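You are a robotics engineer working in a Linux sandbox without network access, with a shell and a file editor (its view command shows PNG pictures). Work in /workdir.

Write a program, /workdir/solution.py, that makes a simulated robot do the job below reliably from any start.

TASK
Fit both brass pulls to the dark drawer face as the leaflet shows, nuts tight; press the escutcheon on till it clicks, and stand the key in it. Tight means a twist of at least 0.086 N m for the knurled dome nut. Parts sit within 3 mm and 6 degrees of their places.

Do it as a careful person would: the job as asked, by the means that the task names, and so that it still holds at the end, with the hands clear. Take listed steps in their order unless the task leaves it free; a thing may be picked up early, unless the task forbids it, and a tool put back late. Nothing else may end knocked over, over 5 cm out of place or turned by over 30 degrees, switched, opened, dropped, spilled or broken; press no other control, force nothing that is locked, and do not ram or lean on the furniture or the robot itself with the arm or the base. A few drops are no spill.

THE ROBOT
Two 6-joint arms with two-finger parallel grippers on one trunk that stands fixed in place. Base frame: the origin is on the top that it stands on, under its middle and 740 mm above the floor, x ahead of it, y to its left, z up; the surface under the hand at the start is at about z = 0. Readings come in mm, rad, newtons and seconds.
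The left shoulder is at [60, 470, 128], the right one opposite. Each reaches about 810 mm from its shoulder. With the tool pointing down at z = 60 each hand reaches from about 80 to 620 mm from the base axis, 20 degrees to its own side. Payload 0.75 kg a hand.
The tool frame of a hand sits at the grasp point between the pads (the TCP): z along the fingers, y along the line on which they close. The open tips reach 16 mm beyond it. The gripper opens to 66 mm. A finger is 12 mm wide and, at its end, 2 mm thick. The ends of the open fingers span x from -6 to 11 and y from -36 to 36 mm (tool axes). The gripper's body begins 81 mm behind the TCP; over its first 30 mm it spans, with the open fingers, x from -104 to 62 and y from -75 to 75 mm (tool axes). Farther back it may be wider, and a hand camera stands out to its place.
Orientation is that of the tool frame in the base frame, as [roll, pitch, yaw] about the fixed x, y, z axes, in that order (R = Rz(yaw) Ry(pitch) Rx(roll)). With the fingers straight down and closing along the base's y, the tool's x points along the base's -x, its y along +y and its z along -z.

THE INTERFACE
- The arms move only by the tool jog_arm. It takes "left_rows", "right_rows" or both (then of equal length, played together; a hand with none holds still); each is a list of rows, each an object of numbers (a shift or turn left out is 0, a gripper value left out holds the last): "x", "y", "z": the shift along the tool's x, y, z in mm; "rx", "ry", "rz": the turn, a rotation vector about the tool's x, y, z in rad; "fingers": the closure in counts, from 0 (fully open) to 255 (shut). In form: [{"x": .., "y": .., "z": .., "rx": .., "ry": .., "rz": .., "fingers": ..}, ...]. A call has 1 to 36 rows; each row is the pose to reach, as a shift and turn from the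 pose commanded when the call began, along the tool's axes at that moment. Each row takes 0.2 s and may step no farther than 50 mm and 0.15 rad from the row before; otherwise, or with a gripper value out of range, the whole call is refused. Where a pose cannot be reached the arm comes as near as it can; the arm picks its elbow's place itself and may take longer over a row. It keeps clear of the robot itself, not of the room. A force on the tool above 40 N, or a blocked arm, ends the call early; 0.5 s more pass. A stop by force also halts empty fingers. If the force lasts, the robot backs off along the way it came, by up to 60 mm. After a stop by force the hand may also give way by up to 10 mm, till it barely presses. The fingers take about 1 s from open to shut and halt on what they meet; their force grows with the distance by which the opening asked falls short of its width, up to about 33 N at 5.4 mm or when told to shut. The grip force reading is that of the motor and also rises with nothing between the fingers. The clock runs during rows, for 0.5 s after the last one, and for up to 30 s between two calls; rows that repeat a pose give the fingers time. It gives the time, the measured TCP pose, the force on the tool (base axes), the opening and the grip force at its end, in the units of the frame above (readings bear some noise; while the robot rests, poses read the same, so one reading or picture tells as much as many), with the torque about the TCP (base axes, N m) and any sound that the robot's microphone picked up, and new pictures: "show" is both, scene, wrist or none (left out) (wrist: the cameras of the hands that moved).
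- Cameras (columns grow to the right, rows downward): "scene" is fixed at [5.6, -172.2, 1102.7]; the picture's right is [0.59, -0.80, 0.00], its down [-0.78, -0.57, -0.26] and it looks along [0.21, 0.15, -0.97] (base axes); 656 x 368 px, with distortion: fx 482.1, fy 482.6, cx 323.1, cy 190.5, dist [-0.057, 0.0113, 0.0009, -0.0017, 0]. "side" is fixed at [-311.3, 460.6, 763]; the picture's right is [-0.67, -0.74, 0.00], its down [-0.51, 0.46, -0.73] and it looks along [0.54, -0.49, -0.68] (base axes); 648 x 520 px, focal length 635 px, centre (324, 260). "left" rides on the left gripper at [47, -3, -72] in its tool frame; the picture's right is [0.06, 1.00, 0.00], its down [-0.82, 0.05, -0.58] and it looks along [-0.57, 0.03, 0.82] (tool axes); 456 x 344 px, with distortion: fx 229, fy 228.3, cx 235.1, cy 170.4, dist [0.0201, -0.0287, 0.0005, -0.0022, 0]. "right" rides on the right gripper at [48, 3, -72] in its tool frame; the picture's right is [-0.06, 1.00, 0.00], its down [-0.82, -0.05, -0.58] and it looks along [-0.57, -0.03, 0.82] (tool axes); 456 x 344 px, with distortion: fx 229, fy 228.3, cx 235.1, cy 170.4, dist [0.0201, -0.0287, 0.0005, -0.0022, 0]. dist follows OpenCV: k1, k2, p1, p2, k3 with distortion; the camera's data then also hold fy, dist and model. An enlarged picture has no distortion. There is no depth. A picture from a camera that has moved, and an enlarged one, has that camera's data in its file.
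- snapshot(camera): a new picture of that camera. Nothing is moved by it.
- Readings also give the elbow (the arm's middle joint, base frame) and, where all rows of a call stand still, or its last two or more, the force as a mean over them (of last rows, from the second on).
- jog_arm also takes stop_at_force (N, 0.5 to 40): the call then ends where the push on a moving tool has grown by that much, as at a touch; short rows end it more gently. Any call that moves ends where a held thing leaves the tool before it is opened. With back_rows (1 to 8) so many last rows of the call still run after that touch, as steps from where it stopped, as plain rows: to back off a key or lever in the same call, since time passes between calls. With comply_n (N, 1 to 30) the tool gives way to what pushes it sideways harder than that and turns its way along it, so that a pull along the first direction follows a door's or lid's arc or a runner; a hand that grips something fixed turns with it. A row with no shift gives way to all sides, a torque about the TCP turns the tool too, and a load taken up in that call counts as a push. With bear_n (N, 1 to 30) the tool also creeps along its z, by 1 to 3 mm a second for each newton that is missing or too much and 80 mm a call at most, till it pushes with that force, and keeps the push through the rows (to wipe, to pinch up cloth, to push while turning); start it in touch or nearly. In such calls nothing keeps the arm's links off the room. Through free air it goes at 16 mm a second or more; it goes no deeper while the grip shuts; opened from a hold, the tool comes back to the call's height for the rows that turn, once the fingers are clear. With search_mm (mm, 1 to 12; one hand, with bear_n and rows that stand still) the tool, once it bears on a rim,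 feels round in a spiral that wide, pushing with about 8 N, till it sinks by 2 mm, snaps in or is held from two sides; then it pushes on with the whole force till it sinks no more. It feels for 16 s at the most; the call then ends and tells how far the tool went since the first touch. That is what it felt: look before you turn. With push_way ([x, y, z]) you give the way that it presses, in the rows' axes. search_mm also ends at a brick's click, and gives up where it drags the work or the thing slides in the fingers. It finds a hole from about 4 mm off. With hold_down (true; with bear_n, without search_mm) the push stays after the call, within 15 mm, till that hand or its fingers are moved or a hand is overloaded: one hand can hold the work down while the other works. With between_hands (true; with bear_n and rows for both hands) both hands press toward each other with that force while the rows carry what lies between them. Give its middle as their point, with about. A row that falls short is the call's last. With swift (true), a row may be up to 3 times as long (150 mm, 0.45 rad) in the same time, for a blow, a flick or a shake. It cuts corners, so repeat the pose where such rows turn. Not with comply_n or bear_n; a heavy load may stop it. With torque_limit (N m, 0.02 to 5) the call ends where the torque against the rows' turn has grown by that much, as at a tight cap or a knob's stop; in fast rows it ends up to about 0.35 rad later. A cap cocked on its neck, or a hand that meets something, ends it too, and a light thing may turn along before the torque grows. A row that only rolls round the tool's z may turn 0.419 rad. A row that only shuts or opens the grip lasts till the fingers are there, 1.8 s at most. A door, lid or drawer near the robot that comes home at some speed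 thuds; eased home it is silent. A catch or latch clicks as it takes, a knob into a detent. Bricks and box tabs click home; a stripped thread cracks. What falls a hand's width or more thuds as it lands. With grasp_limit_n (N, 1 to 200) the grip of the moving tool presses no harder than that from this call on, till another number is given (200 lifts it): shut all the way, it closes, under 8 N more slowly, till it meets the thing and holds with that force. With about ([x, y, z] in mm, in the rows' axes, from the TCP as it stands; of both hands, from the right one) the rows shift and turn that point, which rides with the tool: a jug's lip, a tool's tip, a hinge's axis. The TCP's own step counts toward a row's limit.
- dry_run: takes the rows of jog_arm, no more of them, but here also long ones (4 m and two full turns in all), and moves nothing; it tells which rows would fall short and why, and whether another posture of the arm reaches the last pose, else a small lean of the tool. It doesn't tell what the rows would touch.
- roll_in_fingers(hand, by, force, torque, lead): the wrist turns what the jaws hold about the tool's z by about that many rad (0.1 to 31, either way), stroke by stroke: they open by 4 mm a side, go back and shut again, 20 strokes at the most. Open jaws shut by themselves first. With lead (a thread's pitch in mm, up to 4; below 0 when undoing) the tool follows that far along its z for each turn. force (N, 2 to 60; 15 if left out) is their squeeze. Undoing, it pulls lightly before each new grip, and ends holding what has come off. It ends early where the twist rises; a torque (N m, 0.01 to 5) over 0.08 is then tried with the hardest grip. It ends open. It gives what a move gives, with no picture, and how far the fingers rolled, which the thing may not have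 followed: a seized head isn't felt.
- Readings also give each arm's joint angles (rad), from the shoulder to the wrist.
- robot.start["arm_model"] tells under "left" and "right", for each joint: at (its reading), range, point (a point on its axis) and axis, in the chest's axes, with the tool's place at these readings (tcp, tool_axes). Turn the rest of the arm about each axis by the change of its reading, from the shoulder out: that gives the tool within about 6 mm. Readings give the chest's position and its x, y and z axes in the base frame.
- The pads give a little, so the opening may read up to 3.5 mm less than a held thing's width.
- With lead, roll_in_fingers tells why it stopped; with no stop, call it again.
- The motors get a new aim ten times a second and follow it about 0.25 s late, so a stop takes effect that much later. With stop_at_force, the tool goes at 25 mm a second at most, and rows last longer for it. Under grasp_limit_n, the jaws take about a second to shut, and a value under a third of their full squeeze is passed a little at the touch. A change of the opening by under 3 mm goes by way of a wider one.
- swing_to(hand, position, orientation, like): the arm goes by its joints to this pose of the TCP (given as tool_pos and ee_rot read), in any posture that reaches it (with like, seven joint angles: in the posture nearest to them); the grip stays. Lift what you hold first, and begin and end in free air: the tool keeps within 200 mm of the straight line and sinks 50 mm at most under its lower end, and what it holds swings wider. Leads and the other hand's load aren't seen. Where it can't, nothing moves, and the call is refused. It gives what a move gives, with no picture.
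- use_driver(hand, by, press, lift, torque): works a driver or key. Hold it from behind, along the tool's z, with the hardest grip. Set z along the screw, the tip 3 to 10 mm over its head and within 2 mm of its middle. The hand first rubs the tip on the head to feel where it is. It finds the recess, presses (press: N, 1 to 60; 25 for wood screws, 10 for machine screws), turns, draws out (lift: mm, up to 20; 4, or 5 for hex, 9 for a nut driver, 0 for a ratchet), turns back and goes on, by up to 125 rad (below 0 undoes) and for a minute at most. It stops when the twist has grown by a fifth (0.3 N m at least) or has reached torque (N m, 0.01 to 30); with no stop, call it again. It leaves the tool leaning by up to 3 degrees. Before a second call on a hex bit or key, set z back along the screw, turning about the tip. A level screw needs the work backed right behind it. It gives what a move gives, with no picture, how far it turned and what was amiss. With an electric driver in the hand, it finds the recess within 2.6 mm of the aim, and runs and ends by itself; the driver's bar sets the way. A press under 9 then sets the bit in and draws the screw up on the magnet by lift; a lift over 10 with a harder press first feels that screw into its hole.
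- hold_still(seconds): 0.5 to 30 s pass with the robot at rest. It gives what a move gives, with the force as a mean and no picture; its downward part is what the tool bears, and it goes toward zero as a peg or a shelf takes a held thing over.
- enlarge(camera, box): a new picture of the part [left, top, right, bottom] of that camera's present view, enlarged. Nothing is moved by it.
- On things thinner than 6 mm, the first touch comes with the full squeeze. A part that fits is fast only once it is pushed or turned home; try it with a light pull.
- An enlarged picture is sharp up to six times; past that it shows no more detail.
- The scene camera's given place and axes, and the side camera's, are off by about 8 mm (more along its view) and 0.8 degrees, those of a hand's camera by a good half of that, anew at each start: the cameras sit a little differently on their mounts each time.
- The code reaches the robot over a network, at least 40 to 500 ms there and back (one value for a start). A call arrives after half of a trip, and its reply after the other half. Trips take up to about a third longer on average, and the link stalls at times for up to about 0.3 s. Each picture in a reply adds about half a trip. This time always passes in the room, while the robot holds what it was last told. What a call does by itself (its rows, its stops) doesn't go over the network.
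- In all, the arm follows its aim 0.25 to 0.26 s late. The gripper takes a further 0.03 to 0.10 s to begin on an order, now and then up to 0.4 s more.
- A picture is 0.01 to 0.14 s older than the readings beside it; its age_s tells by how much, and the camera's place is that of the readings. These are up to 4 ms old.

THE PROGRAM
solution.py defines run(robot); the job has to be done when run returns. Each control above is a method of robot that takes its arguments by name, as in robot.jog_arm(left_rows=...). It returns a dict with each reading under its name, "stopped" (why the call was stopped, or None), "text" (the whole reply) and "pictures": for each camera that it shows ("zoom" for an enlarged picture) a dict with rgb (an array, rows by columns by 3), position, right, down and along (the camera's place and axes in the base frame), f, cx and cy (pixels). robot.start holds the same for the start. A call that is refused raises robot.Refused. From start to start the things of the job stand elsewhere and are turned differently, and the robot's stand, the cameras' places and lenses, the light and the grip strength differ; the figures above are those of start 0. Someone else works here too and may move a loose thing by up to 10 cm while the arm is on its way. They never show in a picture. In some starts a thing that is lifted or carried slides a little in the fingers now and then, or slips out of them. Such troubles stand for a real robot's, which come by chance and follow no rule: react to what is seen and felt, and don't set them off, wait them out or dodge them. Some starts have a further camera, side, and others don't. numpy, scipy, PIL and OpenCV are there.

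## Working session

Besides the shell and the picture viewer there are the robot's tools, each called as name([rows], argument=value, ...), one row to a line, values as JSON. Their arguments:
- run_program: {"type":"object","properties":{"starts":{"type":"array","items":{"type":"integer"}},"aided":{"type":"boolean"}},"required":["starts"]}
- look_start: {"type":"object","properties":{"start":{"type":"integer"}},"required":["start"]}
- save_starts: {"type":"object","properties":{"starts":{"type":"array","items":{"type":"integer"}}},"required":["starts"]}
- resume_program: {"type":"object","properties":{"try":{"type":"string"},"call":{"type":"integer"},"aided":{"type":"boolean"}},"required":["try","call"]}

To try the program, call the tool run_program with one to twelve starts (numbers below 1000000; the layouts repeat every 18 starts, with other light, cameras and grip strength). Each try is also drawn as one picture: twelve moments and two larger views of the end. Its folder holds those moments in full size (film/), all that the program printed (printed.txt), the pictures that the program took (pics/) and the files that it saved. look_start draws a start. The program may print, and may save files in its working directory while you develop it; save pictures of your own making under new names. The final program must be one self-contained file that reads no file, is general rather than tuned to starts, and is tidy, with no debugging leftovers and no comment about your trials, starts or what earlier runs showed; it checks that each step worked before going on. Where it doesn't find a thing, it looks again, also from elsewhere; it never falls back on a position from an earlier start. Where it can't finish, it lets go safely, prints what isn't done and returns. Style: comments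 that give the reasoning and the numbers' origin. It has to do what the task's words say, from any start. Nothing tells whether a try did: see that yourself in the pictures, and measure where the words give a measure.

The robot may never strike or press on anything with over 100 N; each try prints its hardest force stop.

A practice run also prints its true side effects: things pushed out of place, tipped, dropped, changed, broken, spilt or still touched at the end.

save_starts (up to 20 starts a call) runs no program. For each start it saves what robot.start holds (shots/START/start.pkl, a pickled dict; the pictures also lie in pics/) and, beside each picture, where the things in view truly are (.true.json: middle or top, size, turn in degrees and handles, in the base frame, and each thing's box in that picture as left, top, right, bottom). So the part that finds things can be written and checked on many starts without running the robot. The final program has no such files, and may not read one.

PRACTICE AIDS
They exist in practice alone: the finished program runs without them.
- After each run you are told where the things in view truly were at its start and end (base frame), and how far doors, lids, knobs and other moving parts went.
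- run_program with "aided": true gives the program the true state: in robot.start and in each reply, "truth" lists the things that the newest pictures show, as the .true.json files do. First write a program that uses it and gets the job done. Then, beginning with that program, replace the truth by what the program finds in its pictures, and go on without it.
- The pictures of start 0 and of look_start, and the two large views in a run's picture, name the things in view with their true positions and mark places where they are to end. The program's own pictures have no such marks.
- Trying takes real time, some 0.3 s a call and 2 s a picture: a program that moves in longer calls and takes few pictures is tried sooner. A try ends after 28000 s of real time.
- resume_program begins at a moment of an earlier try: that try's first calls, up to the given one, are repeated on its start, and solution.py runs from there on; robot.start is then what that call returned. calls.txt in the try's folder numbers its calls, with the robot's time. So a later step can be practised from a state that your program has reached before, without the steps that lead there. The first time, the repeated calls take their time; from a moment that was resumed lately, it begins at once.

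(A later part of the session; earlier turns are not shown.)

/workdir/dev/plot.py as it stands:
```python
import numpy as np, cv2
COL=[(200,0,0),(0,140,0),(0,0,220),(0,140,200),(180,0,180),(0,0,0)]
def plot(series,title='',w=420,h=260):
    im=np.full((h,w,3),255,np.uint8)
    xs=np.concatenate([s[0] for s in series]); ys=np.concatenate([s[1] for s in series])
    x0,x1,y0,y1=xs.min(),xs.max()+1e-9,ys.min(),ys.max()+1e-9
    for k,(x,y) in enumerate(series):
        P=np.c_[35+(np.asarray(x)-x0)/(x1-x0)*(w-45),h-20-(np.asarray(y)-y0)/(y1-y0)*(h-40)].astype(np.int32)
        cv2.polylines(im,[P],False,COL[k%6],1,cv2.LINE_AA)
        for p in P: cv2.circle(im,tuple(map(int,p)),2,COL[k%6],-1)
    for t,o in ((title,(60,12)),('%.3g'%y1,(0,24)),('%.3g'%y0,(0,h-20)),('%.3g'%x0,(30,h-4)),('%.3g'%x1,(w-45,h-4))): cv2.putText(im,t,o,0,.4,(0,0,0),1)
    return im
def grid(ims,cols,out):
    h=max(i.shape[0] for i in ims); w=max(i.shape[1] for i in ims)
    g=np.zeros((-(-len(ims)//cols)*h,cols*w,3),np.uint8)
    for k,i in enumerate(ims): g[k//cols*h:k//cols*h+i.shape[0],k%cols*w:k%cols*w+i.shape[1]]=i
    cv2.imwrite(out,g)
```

View /workdir/v/a.png

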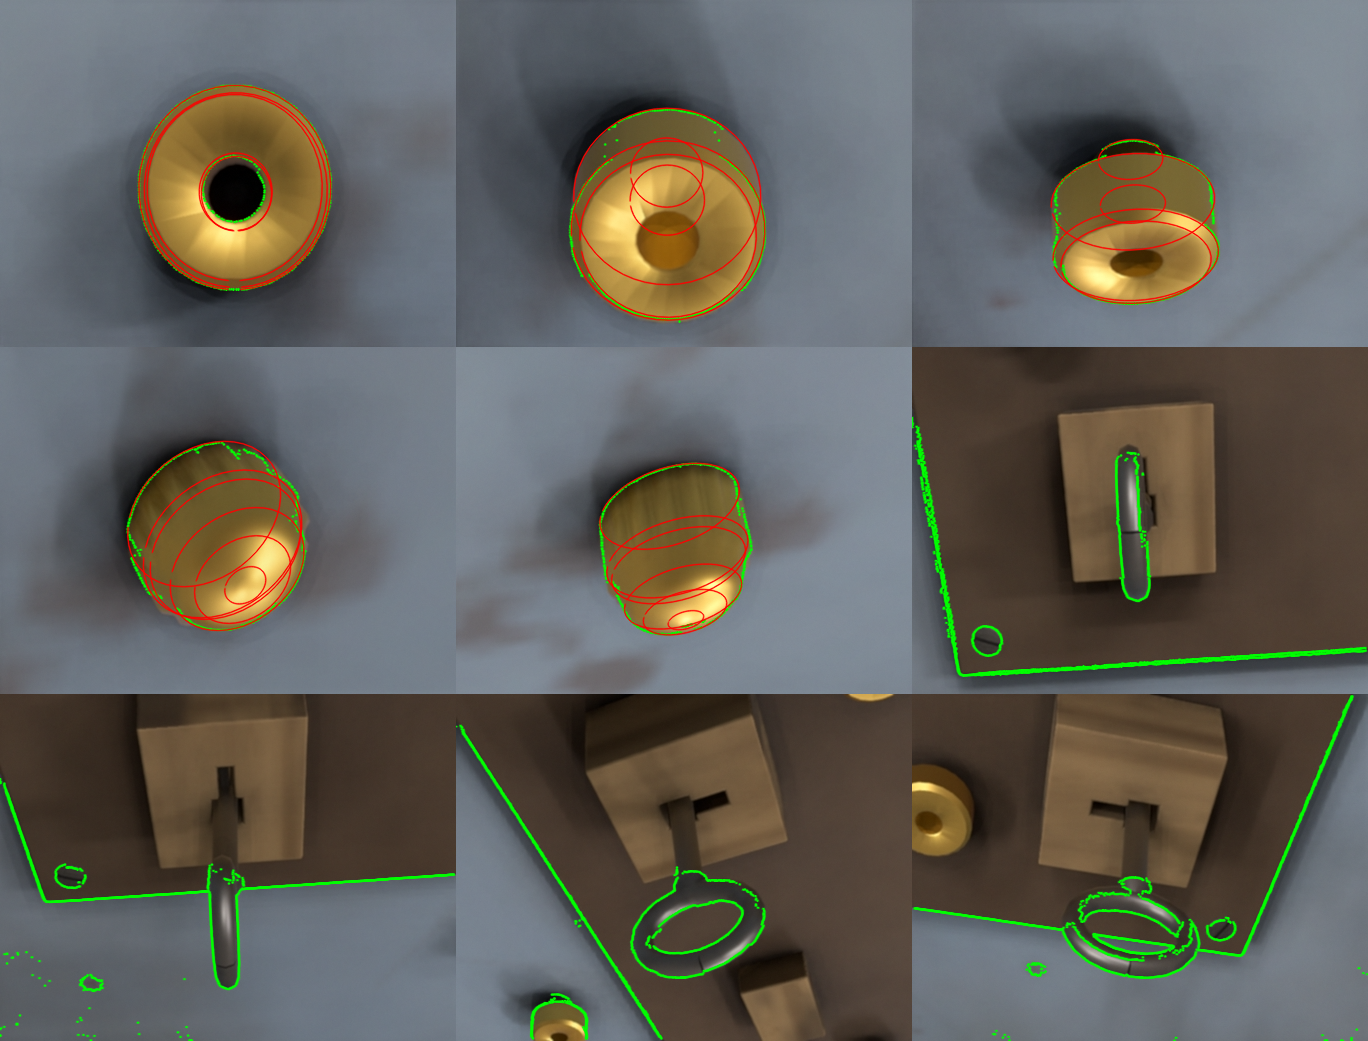

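```bash
cd /workdir && ls -la . src dev runs && cat src/10_math.py
```

```text
.:
total 56
drwxr-xr-x  9 agent agent 4096 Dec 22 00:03 .
drwxr-xr-x 22 root  root  4096 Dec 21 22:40 ..
drwxr-xr-x  2 agent agent 4096 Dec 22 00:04 dev
-rw-r--r--  1 agent agent  649 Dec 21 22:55 mont.py
drwxr-xr-x  2 agent agent 4096 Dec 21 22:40 pics
drwxr-xr-x 10 agent agent 4096 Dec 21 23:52 runs
drwxr-xr-x 20 agent agent 4096 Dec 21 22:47 shots
-rw-r--r--  1 agent agent 6247 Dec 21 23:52 solution.py
drwxr-xr-x  2 agent agent 4096 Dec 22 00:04 src
drwxr-xr-x  3 agent agent 4096 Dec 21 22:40 start0
-rw-r--r--  1 agent agent  743 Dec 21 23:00 truth.py
drwxr-xr-x  2 agent agent 4096 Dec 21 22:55 v

dev:
total 92
drwxr-xr-x 2 agent agent 4096 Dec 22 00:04 .
drwxr-xr-x 9 agent agent 4096 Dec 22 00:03 ..
-rw-r--r-- 1 agent agent 1254 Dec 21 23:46 a3.py
-rw-r--r-- 1 agent agent 1952 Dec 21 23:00 base0.py
-rw-r--r-- 1 agent agent  297 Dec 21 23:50 cal0.py
-rw-r--r-- 1 agent agent 3922 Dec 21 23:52 core0.py
-rw-r--r-- 1 agent agent 1267 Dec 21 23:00 e1.py
-rw-r--r-- 1 agent agent 1128 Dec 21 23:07 e2.py
-rw-r--r-- 1 agent agent 1213 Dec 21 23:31 e3.py
-rw-r--r-- 1 agent agent 2028 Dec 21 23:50 e4.py
-rw-r--r-- 1 agent agent 1921 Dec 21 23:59 g1.py
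-rw-r--r-- 1 agent agent  303 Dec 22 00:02 g2.py
-rw-r--r-- 1 agent agent 1643 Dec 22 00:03 g3.py
-rw-r--r-- 1 agent agent 1300 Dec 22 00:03 g4.py
-rw-r--r-- 1 agent agent 1973 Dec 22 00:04 g5.py
-rw-r--r-- 1 agent agent 1955 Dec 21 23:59 geo.py
-rw-r--r-- 1 agent agent 1687 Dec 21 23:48 joint.py
-rw-r--r-- 1 agent agent 3276 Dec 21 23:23 kin.py
-rw-r--r-- 1 agent agent  589 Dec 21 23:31 kin0.py
-rw-r--r-- 1 agent agent  861 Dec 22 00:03 lib.py
-rw-r--r-- 1 agent agent 1027 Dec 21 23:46 plot.py
-rw-r--r-- 1 agent agent 5064 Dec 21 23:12 sfm.py

runs:
total 40
drwxr-xr-x 10 agent agent 4096 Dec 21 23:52 .
drwxr-xr-x  9 agent agent 4096 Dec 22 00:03 ..
drwxr-xr-x  4 agent agent 4096 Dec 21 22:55 002_start0
drwxr-xr-x  4 agent agent 4096 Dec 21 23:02 003_start0
drwxr-xr-x  4 agent agent 4096 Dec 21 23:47 004_start0
drwxr-xr-x  4 agent agent 4096 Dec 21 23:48 004_start10
drwxr-xr-x  4 agent agent 4096 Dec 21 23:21 004_start4
drwxr-xr-x  4 agent agent 4096 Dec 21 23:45 005_start0
drwxr-xr-x  4 agent agent 4096 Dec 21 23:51 006_start0
drwxr-xr-x  4 agent agent 4096 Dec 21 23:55 007_start0

src:
total 28
drwxr-xr-x 2 agent agent 4096 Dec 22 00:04 .
drwxr-xr-x 9 agent agent 4096 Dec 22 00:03 ..
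-rw-r--r-- 1 agent agent 3449 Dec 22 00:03 10_math.py
-rw-r--r-- 1 agent agent 6005 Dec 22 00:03 20_view.py
-rw-r--r-- 1 agent agent 4788 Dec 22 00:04 30_shapes.py
import cv2
import numpy as np
from scipy.spatial.transform import Rotation

X_AXIS, Y_AXIS, UP = np.eye(3)
DOWN = np.diag([-1.0, 1.0, -1.0])       # fingers down, camera on the robot's side


class Trouble(Exception):
    """A step did not work out; the text says how."""


# ---------------------------------------------------------------- geometry

def unit(v):
    v = np.asarray(v, float)
    return v / np.maximum(np.linalg.norm(v, axis=-1, keepdims=True), 1e-12)


def length(v):
    return float(np.linalg.norm(v))


def turn(vector):
    """The rotation matrix of a rotation vector."""
    return cv2.Rodrigues(np.array(vector, float))[0]


def turn_of(matrix):
    """The rotation vector of a rotation matrix."""
    return Rotation.from_matrix(matrix).as_rotvec()


def wrap(angle):
    return (angle + np.pi) % (2 * np.pi) - np.pi


def angle_between(a, b):
    return float(np.arctan2(length(np.cross(a, b)), np.dot(a, b)))


def angle_about(axis, a, b):
    """The turn about axis that takes a's direction to b's."""
    return float(np.arctan2(np.dot(axis, np.cross(a, b)),
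                            np.dot(a, b) - np.dot(a, axis) * np.dot(b, axis)))


def aligning(a, b):
    """The smallest rotation that takes direction a to direction b."""
    return turn(unit(np.cross(a, b)) * angle_between(a, b))


def orthonormal(matrix):
    u, _, v = np.linalg.svd(matrix)
    return u @ v


class Pose:
    """A rigid placement: axes R (as columns) and origin p."""

    def __init__(self, R=None, p=(0, 0, 0)):
        self.R = np.eye(3) if R is None else np.array(R, float)
        self.p = np.array(p, float)

    def __matmul__(self, other):
        return Pose(self.R @ other.R, self.R @ other.p + self.p)

    def __call__(self, points):
        return np.asarray(points, float) @ self.R.T + self.p

    def inverse(self):
        return Pose(self.R.T, -self.R.T @ self.p)

    def moved(self, shift=(0, 0, 0), rotation=(0, 0, 0)):
        """Shifted, and turned about its own origin, along the outer axes."""
        return Pose(turn(rotation) @ self.R, self.p + shift)

    def raised(self, height):
        return self.moved(UP * height)

    @property
    def yaw(self):
        return float(np.arctan2(self.R[1, 0], self.R[0, 0]))

    @property
    def tilt(self):
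        return angle_between(self.R[:, 2], UP)


def level(x, y, z, yaw=0.0):
    return Pose(turn(UP * yaw), (x, y, z))


def robust_fit(misfit, start, spread, scales, centre=None):
    """Gauss-Newton fit that gives stray measurements little say (Cauchy weights).

    misfit(x) gives one number per measurement; spread is how far each unknown is
    expected to lie from centre; scales lists, round by round, the misfit that
    still counts as good. Returns the unknowns and the last misfits."""
    x = np.array(start, float)
    spread = np.asarray(spread, float)
    centre = x.copy() if centre is None else centre
    for scale in scales:
        r = misfit(x)
        steps = np.minimum(spread * 0.01, 0.05)
        slope = np.array([(misfit(x + step * e) - r) / step
                          for step, e in zip(steps, np.eye(len(x)))]).T
        # Neighbouring outline points share their errors; ten count as one.
        weight = 0.1 / (scale ** 2 + r ** 2)
        normal = slope.T @ (slope * weight[:, None]) + np.diag(spread ** -2)
        x -= np.linalg.solve(normal, slope.T @ (weight * r) + (x - centre) / spread ** 2)
    return x, misfit(x)
```

```bash
cd /workdir && cat src/20_view.py src/30_shapes.py && cat dev/lib.py
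```

```text
# ---------------------------------------------------------------- pictures

class View:
    """One picture: its lens, its colours sorted by material, and where it was taken."""

    def __init__(self, picture, camera, balance=(1, 1, 1)):
        self.camera = camera
        self.rgb = picture["rgb"].astype(np.float32) * np.float32(balance)
        self.size = np.array(self.rgb.shape[1::-1])
        # The given centre counts from the picture's corner, pixels from their middles.
        self.lens = np.array([[picture["f"], 0, picture["cx"] - 0.5],
                              [0, picture.get("fy", picture["f"]), picture["cy"] - 0.5],
                              [0, 0, 1]])
        self.dist = np.array(picture.get("dist", np.zeros(5)), float)
        self.hidden = np.zeros(self.rgb.shape[:2], bool)      # behind the fingers
        self.joints = self.tool = None
        r, g, b = cv2.split(cv2.GaussianBlur(self.rgb, (0, 0), 0.8))
        top = np.maximum(np.maximum(r, g), b)
        # Yellowness reads about 0.4 on brass, 0.22 on bare wood, 0.18 on the drawer
        # face. Highlights on brass wash out, but nothing else is both so bright and warm.
        self.yellow = (np.minimum(r, g) - b) / (top + 15)
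        self.brass = (self.yellow > 0.3) | ((g > 205) & (self.yellow > 0.06))
        # Red over green reads about 0.38 on the drawer face, 0.17 on brass and trays.
        self.red = ((r - g) / (top + 15) > 0.28) & (g - b > 0.08 * r) & (r > 40)
        self.brown = (r - b > 0.17 * (r + 15)) & ~self.red & ~self.brass
        self.grey = np.abs(r - b) < 0.1 * (top + 30)
        self.light = (r + g + b) / 3

    def pixels(self, points, camera=None):
        """Where points appear; those behind the camera come out far off the picture."""
        camera = camera or self.camera
        local = (np.asarray(points, float) - camera.p) @ camera.R
        depth = np.maximum(local[..., 2], 1e-3)
        x, y = local[..., 0] / depth, local[..., 1] / depth
        k1, k2, p1, p2 = self.dist[:4]
        rr = np.minimum(x * x + y * y, 2.0)       # the lens model ends at the corners
        gain = 1 + k1 * rr + k2 * rr * rr
        u = x * gain + 2 * p1 * x * y + p2 * (rr + 2 * x * x)
        v = y * gain + p1 * (rr + 2 * y * y) + 2 * p2 * x * y
        found = np.stack([u, v], -1) * self.lens[[0, 1], [0, 1]] + self.lens[:2, 2]
        return np.where(local[..., 2:] > 5, np.clip(found, -1e4, 1e4), -1e4)

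    def local_rays(self, pixels):
        """Unit rays through pixels, in the camera's axes."""
        if len(pixels) == 0:
            return np.zeros((0, 3))
        flat = cv2.undistortPoints(np.asarray(pixels, float).reshape(-1, 1, 2),
                                   self.lens, self.dist).reshape(-1, 2)
        return unit(np.c_[flat, np.ones(len(flat))])

    def rays(self, pixels):
        return self.local_rays(pixels) @ self.camera.R.T

    def ground(self, pixels, height):
        """Where the rays through pixels come down to that height."""
        rays = self.rays(pixels)
        reach = (height - self.camera.p[2]) / np.minimum(rays[:, 2], -1e-3)
        return self.camera.p + rays * reach[:, None]

    def sample(self, image, pixels):
        """The image's values at pixels, and whether each is in plain view."""
        pixels = np.asarray(pixels)
        column, row = np.moveaxis(np.clip(np.rint(pixels), 0, self.size - 1).astype(int), -1, 0)
        inside = ((pixels > 1) & (pixels < self.size - 2)).all(-1)
        return image[row, column], inside & ~self.hidden[row, column]

    def outline(self, mask, image=None, reach=3):
        """The mask's edge in plain view, to a fraction of a pixel, with outward normals.

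        Colour is blurred over two pixels, so each point is moved along its normal
        to where the colour changes fastest from the inside's to the outside's."""
        image = self.rgb if image is None else image
        mask = mask.astype(np.uint8)
        loops = [c[:, 0] for c in cv2.findContours(mask, cv2.RETR_LIST, cv2.CHAIN_APPROX_NONE)[0]
                 if len(c) >= 12]
        if not loops:
            return np.zeros((0, 2)), np.zeros((0, 2))
        points = np.concatenate(loops)[:30000]
        soft = cv2.GaussianBlur(mask.astype(np.float32), (0, 0), 1.5)
        down, right = np.gradient(soft)
        normals = -unit(np.c_[right[points[:, 1], points[:, 0]], down[points[:, 1], points[:, 0]]])
        steps = np.arange(-reach - 0.5, reach + 1.01, 0.5)
        lines = (points[:, None] + steps[:, None] * normals[:, None]).astype(np.float32)
        profile = cv2.remap(image, lines, None, cv2.INTER_LINEAR).reshape(len(points), len(steps), -1)
        change = unit(profile[:, -2:].mean(1) - profile[:, :2].mean(1))
        slope = np.einsum("nkc,nc->nk", profile[:, 2:] - profile[:, :-2], change)
        peak = np.clip(slope.argmax(1), 1, slope.shape[1] - 2)
        near = np.abs(np.arange(slope.shape[1]) - peak[:, None]) <= 3
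        weight = np.maximum(slope - 0.4 * slope.max(1, keepdims=True), 0) * near
        shift = (weight * steps[1:-1]).sum(1) / np.maximum(weight.sum(1), 1e-6)
        keep = self.sample(mask, lines[:, -1])[1] & self.sample(mask, points)[1] & (slope.max(1) > 3)
        return (points + shift[:, None] * normals)[keep], normals[keep]


def thinned(items, most):
    """At most so many of the items, evenly spread."""
    return items[np.linspace(0, len(items) - 1, min(most, len(items))).astype(int)]


def line_distance(points, corners):
    """Distance of plane points from a chain of corners; positive on the chain's left."""
    start, along = corners[:-1], np.diff(corners, axis=0)
    offset = points[:, None] - start
    part = np.clip((offset * along).sum(-1) / np.maximum((along ** 2).sum(-1), 1e-12), 0, 1)
    gap = np.linalg.norm(offset - part[..., None] * along, axis=-1)
    side = along[:, 0] * offset[..., 1] - along[:, 1] * offset[..., 0]
    nearest = np.arange(len(points)), gap.argmin(1)
    return gap[nearest] * np.sign(side[nearest])


# ---------------------------------------------------------------- shapes
# Every shape tells, for rays from one origin (in its own axes), by how many mm they
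# miss it; rays that hit it give a negative number. On its outline that is zero.

def mirrored(half):
    half = np.array(half, float)
    return np.r_[half, half[::-1] * (-1, 1)]


def ring(x, y, radius, count=24):
    angles = np.arange(count) * 2 * np.pi / count
    return np.c_[x + radius * np.cos(angles), y + radius * np.sin(angles)]


def rectangle(x0, x1, y0, y1):
    return np.array([(x0, y0), (x1, y0), (x1, y1), (x0, y1)], float)


class Figure:
    """Signed distance from a plane figure with holes, tabulated on a fine grid."""

    def __init__(self, corners, holes=(), cell=0.1, margin=6):
        self.cell = cell
        self.low = corners.min(0) - margin
        self.last = np.ceil((corners.max(0) + margin - self.low) / cell)
        grid = np.zeros(self.last[::-1].astype(int) + 1, np.uint8)
        for loop, value in [(corners, 1)] + [(hole, 0) for hole in holes]:
            cv2.fillPoly(grid, [np.int32(np.rint((loop - self.low) / cell * 16))], value, shift=4)
        outside, inside = (cv2.distanceTransform(g, cv2.DIST_L2, cv2.DIST_MASK_PRECISE)
                           for g in (1 - grid, grid))
        self.table = cv2.GaussianBlur((outside - inside + grid) * np.float32(cell), (0, 0), 1)

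    def __call__(self, x, y):
        u, v = (x - self.low[0]) / self.cell, (y - self.low[1]) / self.cell
        cu, cv = np.clip(u, 0, self.last[0] - 1.001), np.clip(v, 0, self.last[1] - 1.001)
        i, j = cv.astype(int), cu.astype(int)
        a, b, t = cv - i, cu - j, self.table
        return ((1 - a) * ((1 - b) * t[i, j] + b * t[i, j + 1])
                + a * ((1 - b) * t[i + 1, j] + b * t[i + 1, j + 1])
                + np.hypot(u - cu, v - cv) * self.cell)


def crossing(origin, rays, heights):
    """x and y of rays where they pass the given heights."""
    steep = np.where(np.abs(rays[:, 2]) < 1e-3, 1e-3, rays[:, 2])
    reach = (np.asarray(heights) - origin[2]) / steep[:, None]
    return origin[0] + reach * rays[:, :1], origin[1] + reach * rays[:, 1:2]


class Sheet:
    """A flat part; its underside is at z = 0."""

    def __init__(self, corners, holes, thickness):
        self.figure = Figure(corners, holes)
        self.heights = np.linspace(0, thickness, 3)
        x, y = (g.ravel() for g in np.mgrid[-60:61:3.0, -60:61:3.0])
        flat = np.r_[corners, np.c_[x, y][self.figure(x, y) < 0]]
        self.cloud = np.concatenate([np.c_[flat, np.full(len(flat), z)] for z in (0, thickness)])

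    def miss(self, origin, rays):
        return self.figure(*crossing(origin, rays, self.heights)).min(1)


class Lathe:
    """A round part about z, from its profile of (radius, height), taken as solid."""

    def __init__(self, profile):
        profile = np.array(profile, float)
        self.figure = Figure(mirrored(profile), cell=0.05)
        self.middle = UP * (profile[0, 1] + profile[-1, 1]) / 2
        self.cloud = np.concatenate([np.c_[ring(0, 0, r, 16), np.full(16, z)] for r, z in profile])
        self.reach = np.linalg.norm(self.cloud - self.middle, axis=1).max()

    def miss(self, origin, rays):
        along = rays @ (self.middle - origin)
        for span in (self.reach, self.reach / 8):       # coarse, then fine
            along = along[:, None] + np.linspace(-span, span, 17)
            points = origin + along[..., None] * rays[:, None]
            gap = self.figure(np.hypot(points[..., 0], points[..., 1]), points[..., 2])
            along = along[np.arange(len(rays)), gap.argmin(1)]
        return gap.min(1)


class Wire:
    """A part of round section, from chains of (x, y, z, radius): a row of spheres."""

    def __init__(self, *chains):
        beads = []
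        for chain in map(np.array, chains):
            run = np.r_[0, np.cumsum(np.linalg.norm(np.diff(chain[:, :3], axis=0), axis=1))]
            places = np.linspace(0, run[-1], int(run[-1] / 0.7) + 2)
            beads.append(np.array([np.interp(places, run, column) for column in chain.T]).T)
        beads = np.concatenate(beads)
        self.centres, self.radii = beads[:, :3], beads[:, 3]
        self.cloud = np.concatenate([self.centres[::2] + self.radii[::2, None] * way
                                     for way in np.r_[np.eye(3), -np.eye(3)]])

    def miss(self, origin, rays):
        offset = self.centres - origin
        across = np.maximum((offset ** 2).sum(1) - (rays @ offset.T) ** 2, 0)
        return (np.sqrt(across) - self.radii).min(1)


def miss_of(shape, pose, camera, local_rays):
    """By how much a camera's rays miss the shape at that pose."""
    seen = pose.inverse() @ camera
    return shape.miss(seen.p, local_rays @ seen.R.T)
import sys,glob,pickle,warnings; sys.path.insert(0,'/workdir/dev')
for _f in sorted(glob.glob('/workdir/src/*.py')): exec(compile(open(_f).read(),_f,'exec'))
from plot import plot,grid
np.set_printoptions(precision=2,suppress=True,linewidth=170)
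def show(v,pts=(),lines=(),txt='',k=1):
    im=np.clip(v.rgb,0,255).astype(np.uint8)[:,:,::-1].copy()
    im[v.hidden]=im[v.hidden]//2+np.uint8([40,0,0])
    if k!=1: im=cv2.resize(im,None,fx=k,fy=k,interpolation=cv2.INTER_CUBIC)
    C=[(0,255,0),(255,0,255),(255,255,0),(0,0,255)]
    for n,P in enumerate(pts):
        for p in np.asarray(P).reshape(-1,2): cv2.circle(im,tuple(np.int32((p*k+(k-1)/2)*16).tolist()),10,C[n%4],-1,cv2.LINE_AA,4)
    for P in lines: cv2.polylines(im,[np.int32((np.asarray(P)*k+(k-1)/2)*16)],False,(0,0,255),1,cv2.LINE_AA,4)
    cv2.putText(im,txt,(3,14),0,.45,(0,255,0),1); return im
```

```bash
cd /workdir && cat dev/core0.py dev/cal0.py dev/geo.py dev/g3.py
```

```text
import numpy as np, cv2, pickle, time
from scipy.spatial.transform import Rotation as Rot
def rpy(v): return Rot.from_euler('xyz', v).as_matrix()
def rv(v): return Rot.from_rotvec(v).as_matrix()
def lg(R): return Rot.from_matrix(R).as_rotvec()
def Rz(a): return rv([0,0,a])
def ortho(M):
    U,_,V=np.linalg.svd(M); return U@V
def camR(p): return ortho(np.c_[p['right'],p['down'],p['along']])
DOWN = np.diag([-1.,1,-1]); JJ=[0,1,3,4,5,6]
LOG=[]
def fk(m,q):
    R=np.eye(3);t=np.array([0,0,128.]); ax=[];pt=[]
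    for k,j in enumerate(JJ):
        a=np.array(m['axis'][j]);a=a/np.linalg.norm(a);p=np.array(m['point'][j])
        ax.append(R@a);pt.append(R@p+t)
        Q=rv(a*(q[k]-m['at'][j])); t=t+R@(p-Q@p); R=R@Q
    return R@np.array(m['tcp'])+t,R@ortho(np.array(m['tool_axes']).T),np.array(ax),np.array(pt)
def ik(m,p,R,q):
    q=q.copy()
    for _ in range(30):
        a,B,ax,pt=fk(m,q); Jm=np.r_[np.cross(ax,a-pt).T,ax.T]
        d=np.linalg.solve(Jm,np.r_[p-a,lg(R@B.T)]); n=np.abs(d).max(); q+=d*min(1,.3/max(n,1e-9))
        if n<1e-6: break
    return q
class Arm:
    def __init__(s, robot, name, off=np.zeros(6), cam=None):
        s.robot=robot; s.name=name; s.m=robot.start['arm_model'][name]; s.off=np.array(off); s.cam=cam; s.take(robot.start); s.qc=s.q.copy()
        p=robot.start['pictures'][name]; a,B=fk(s.m,np.array(s.m['at'])[JJ])[:2]; s.nom=(B.T@(p['position']-a),B.T@camR(p))
    def take(s, r):
        n=s.name; s.r=r
        s.q=ik(s.m,np.array(r[n+'_tool_pos'],float),rpy(r[n+'_ee_rot']),np.array(r[n+'_joint angles'])[JJ]); s.F=np.array(r[n+'_contact_force']); s.gap=r[n+'_finger_gap']
        s.p,s.R=fk(s.m,s.q+s.off)[:2]
        return r
    def solve(s,p,R):
        q=s.q+s.off
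        for t in np.linspace(0,1,5)[1:]: q=ik(s.m,s.p+(np.array(p,float)-s.p)*t,rv(lg(R@s.R.T)*t)@s.R,q)
        return q-s.off
    def lag(s,q,d):
        a,_,_,pt=fk(s.m,q); r=np.linalg.norm((a-pt[0])[:2])/480
        return np.array([0,.014*r,.011,0,0,0])-d*np.array([.004,.013*r,.007,.002,.002,.004])
    def swing(s,p,R):
        q=s.solve(p,R); q=q-s.lag(q,0); p,R=fk(s.m,q)[:2]
        r=s.take(s.robot.swing_to(hand=s.name,position=list(map(float,p)),orientation=list(Rot.from_matrix(R).as_euler('xyz'))))
        s.qc=q; return r
    def sync(s):
        return s.swing(s.p,s.R)
    def jogq(s,q,fingers=None,step=40,hold=0,**kw):
        cp,cR=fk(s.m,s.qc)[:2]; p,R=fk(s.m,q)[:2]
        d=cR.T@(p-cp); w=lg(cR.T@R)
        n=max(1,int(np.ceil(max(np.linalg.norm(d)/step,np.linalg.norm(w)/0.14))))
        rows=[]
        for i in list(range(1,n+1))+[n]*hold:
            row=dict(zip(('x','y','z','rx','ry','rz'),map(float,np.r_[d,w]*i/n)))
            if fingers is not None: row['fingers']=fingers
            rows.append(row)
        r=s.take(s.robot.jog_arm(**{s.name+'_rows':rows},**kw)); s.qc=q.copy()
        if r['stopped']: s.qc=s.q-s.lag(s.q,0); print('STOP',r['stopped'])
        return r
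    def go(s,p,R,**kw):
        q=s.solve(p,R); return s.jogq(q-s.lag(q,np.clip((q-s.q)/.004,-1,1)),**kw)
    def grip(s,f,hold=2,**kw): return s.jogq(s.qc,fingers=f,hold=hold,**kw)
    def pic(s,box=None,tag=''):
        if box is None: r=s.robot.snapshot(camera=s.name); p=r['pictures'][s.name]
        else: r=s.robot.enlarge(camera=s.name,box=list(map(float,box))); p=r['pictures']['zoom']
        Rt=camR(p)@s.nom[1].T; s.q=ik(s.m,p['position']-Rt@s.nom[0],Rt,s.q); s.p,s.R=fk(s.m,s.q+s.off)[:2]
        p=dict(p); p.update(tag=tag,hand=s.name,p=s.p.copy(),R=s.R.copy(),q=s.q.copy(),gap=s.gap,F=s.F.copy(),box=box)
        LOG.append(p); return p
    def zoom(s,P,size,tag=''):
        c=s.p+s.R@s.cam[0]; Y=(s.R@s.cam[1]).T@(np.array(P)-c); u=235+229*Y[0]/Y[2]; v=170+229*Y[1]/Y[2]
        w=max(38,min(200,229*size/Y[2]/2)); h=w*344/456; u=np.clip(u,w,456-w); v=np.clip(v,h,344-h)
        return s.pic((u-w,v-h,u+w,v+h),tag)
def dump(name='log.pkl'):
    pickle.dump(LOG,open(name,'wb'))
CAL={
'left':(np.array([-0.01333, -0.01804, 0.00183, 0.04238, 0.0003, 0.00117]),(np.array([47.78, -4.83, -67.82]),rv([-0.49528, -0.47269, 1.46376]))),
'right':(np.array([-0.01455, -0.01305, 0.00074, 0.0326, 0.00941, 0.01198]),(np.array([47.44, 4.09, -65.08]),rv([-0.47111, -0.4963, 1.58177]))),
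}
import sys; sys.path.insert(0,'dev')
exec(open('dev/core0.py').read()); exec(open('dev/cal0.py').read())
from plot import *
from scipy.optimize import least_squares
np.set_printoptions(precision=2,suppress=True,linewidth=170)
class V:
    def __init__(s,p,C,R):
        s.p=p; s.rgb=p['rgb']; s.C=C; s.R=R; s.K=np.array([[p['f'],0,p['cx']-.5],[0,p.get('fy',p['f']),p['cy']-.5],[0,0,1]]); s.D=np.array(p.get('dist',[0]*5),float)
    def px(s,P):
        P=np.asarray(P,float); Y=(P.reshape(-1,3)-s.C)@s.R; x=Y[:,0]/Y[:,2]; y=Y[:,1]/Y[:,2]; r=np.minimum(x*x+y*y,2); k1,k2,p1,p2,_=s.D; g=1+k1*r+k2*r*r
        o=np.c_[s.K[0,0]*(x*g+2*p1*x*y+p2*(r+2*x*x))+s.K[0,2],s.K[1,1]*(y*g+p1*(r+2*y*y)+2*p2*x*y)+s.K[1,2]]; o[Y[:,2]<5]=-1e4
        return o.reshape(P.shape[:-1]+(2,))
    def ray(s,uv):
        n=cv2.undistortPoints(np.asarray(uv,float).reshape(-1,1,2),s.K,s.D).reshape(-1,2); r=np.c_[n,np.ones(len(n))]@s.R.T; return r/np.linalg.norm(r,axis=1)[:,None]
    def hit(s,uv,z):
        r=s.ray(uv); return s.C+r*((z-s.C[2])/r[:,2])[:,None]
    def ortho(s,o,ex,ey,w,h,k):
        i,j=np.mgrid[0:int(h*k),0:int(w*k)]; P=np.array(o)+(j[...,None]/k-w/2)*np.array(ex)+(i[...,None]/k-h/2)*np.array(ey)
        return cv2.remap(s.rgb,s.px(P).astype(np.float32),None,cv2.INTER_CUBIC)
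M0=pickle.load(open('shots/0/start.pkl','rb'))
def view7(p):
    c=CAL[p['hand']][1]; return V(p,p['p']+p['R']@c[0],p['R']@c[1])
def view4(p):
    h=p['hand']; m=M0['arm_model'][h]; q=ik(m,p['p'],p['R'],p['q'][JJ]); a,B=fk(m,q+CAL[h][0])[:2]; c=CAL[h][1]; return V(p,a+B@c[0],B@c[1])
L7=pickle.load(open('runs/007_start0/log.pkl','rb')); L4=[p for p in pickle.load(open('runs/004_start0/log.pkl','rb')) if p['tag']=='cal']
def tri(obs):
    A=np.zeros((3,3));b=np.zeros(3)
    for v,uv in obs:
        r=v.ray([uv])[0]; M=np.eye(3)-np.outer(r,r); A+=M;b+=M@v.C
    x=np.linalg.solve(A,b); return x,[round(float(np.linalg.norm(np.cross(x-v.C,v.ray([uv])[0]))),2) for v,uv in obs]
exec(open('dev/geo.py').read()); exec(open('dev/lib.py').read())
F=[p for p in L7 if p['tag']=='fing' and p['gap']>5]
def chain(g,gap,s):
    a,b,dl,t,s1,s2,s3,t2=g; y=gap/2+dl; H=30
    return np.array([[b-s1*H,y+t2*H,16-H],[b,y,16],[a,y,16],[a,y+t,16],[a+s2*H,y+t+s3*H,16-H]])*[1,s,1]
g0=np.array([6,-3.5,0.5,1.3,0.1,.3,.3,.05])
D=[]
for p in F:
    c=CAL[p['hand']][1]; v=View(p,Pose(c[1],c[0])); m=(v.light<72)&v.grey
    m=cv2.morphologyEx(m.astype(np.uint8),cv2.MORPH_OPEN,np.ones((3,3)))
    pts,n=v.outline(m)
    for s in (-1,1):
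        ch=v.pixels(chain(g0,p['gap'],s)); d=line_distance(pts,ch); tip=ch[2]
        k=(np.abs(d)<12*p['f']/229)&(np.linalg.norm(pts-tip,axis=1)<55*p['f']/229)&(v.sample(v.light,pts+4*n)[0]>75)&((pts[:,0]-v.pixels([0,0,16])[0])*s>0)
        D.append((p,v,s,pts[k]))
def mount(x,h):
    c=CAL[h][1]; o=8 if h=='left' else 14; return Pose(c[1],c[0]).moved(x[o:o+3],x[o+3:o+6])
def mis(x):
    return np.concatenate([line_distance(pts,v.pixels(chain(x[:8],p['gap'],s),mount(x,p['hand'])))*s*229/p['f'] for p,v,s,pts in D])
x,r=robust_fit(mis,np.r_[g0,np.zeros(12)],[3,3,2,.5,.3,.3,.3,.2]+[.3,.3,5,.002,.002,.02]*2,[8,6,4,3,2,1,1,1,1,1,.5,.5,.5,.5,.3,.3,.2,.2,.2,.2])
np.set_printoptions(precision=3); print(x[:8],x[8:14],x[14:],np.median(np.abs(r)))
for p,v,s,pts in D: print(p['hand'][0],p['gap'],round(p['f']),s,np.median(line_distance(pts,v.pixels(chain(x[:8],p['gap'],s),mount(x,p['hand'])))*s*229/p['f']).round(2),end='; ')
ims=[show(D[i][1],[D[i][3],D[i+1][3]],[D[i][1].pixels(chain(x[:8],D[i][0]['gap'],s),mount(x,D[i][0]['hand'])) for s in(-1,1)]) for i in (0,6,10,16,22,30)]
grid(ims,3,'v/a.png')
```

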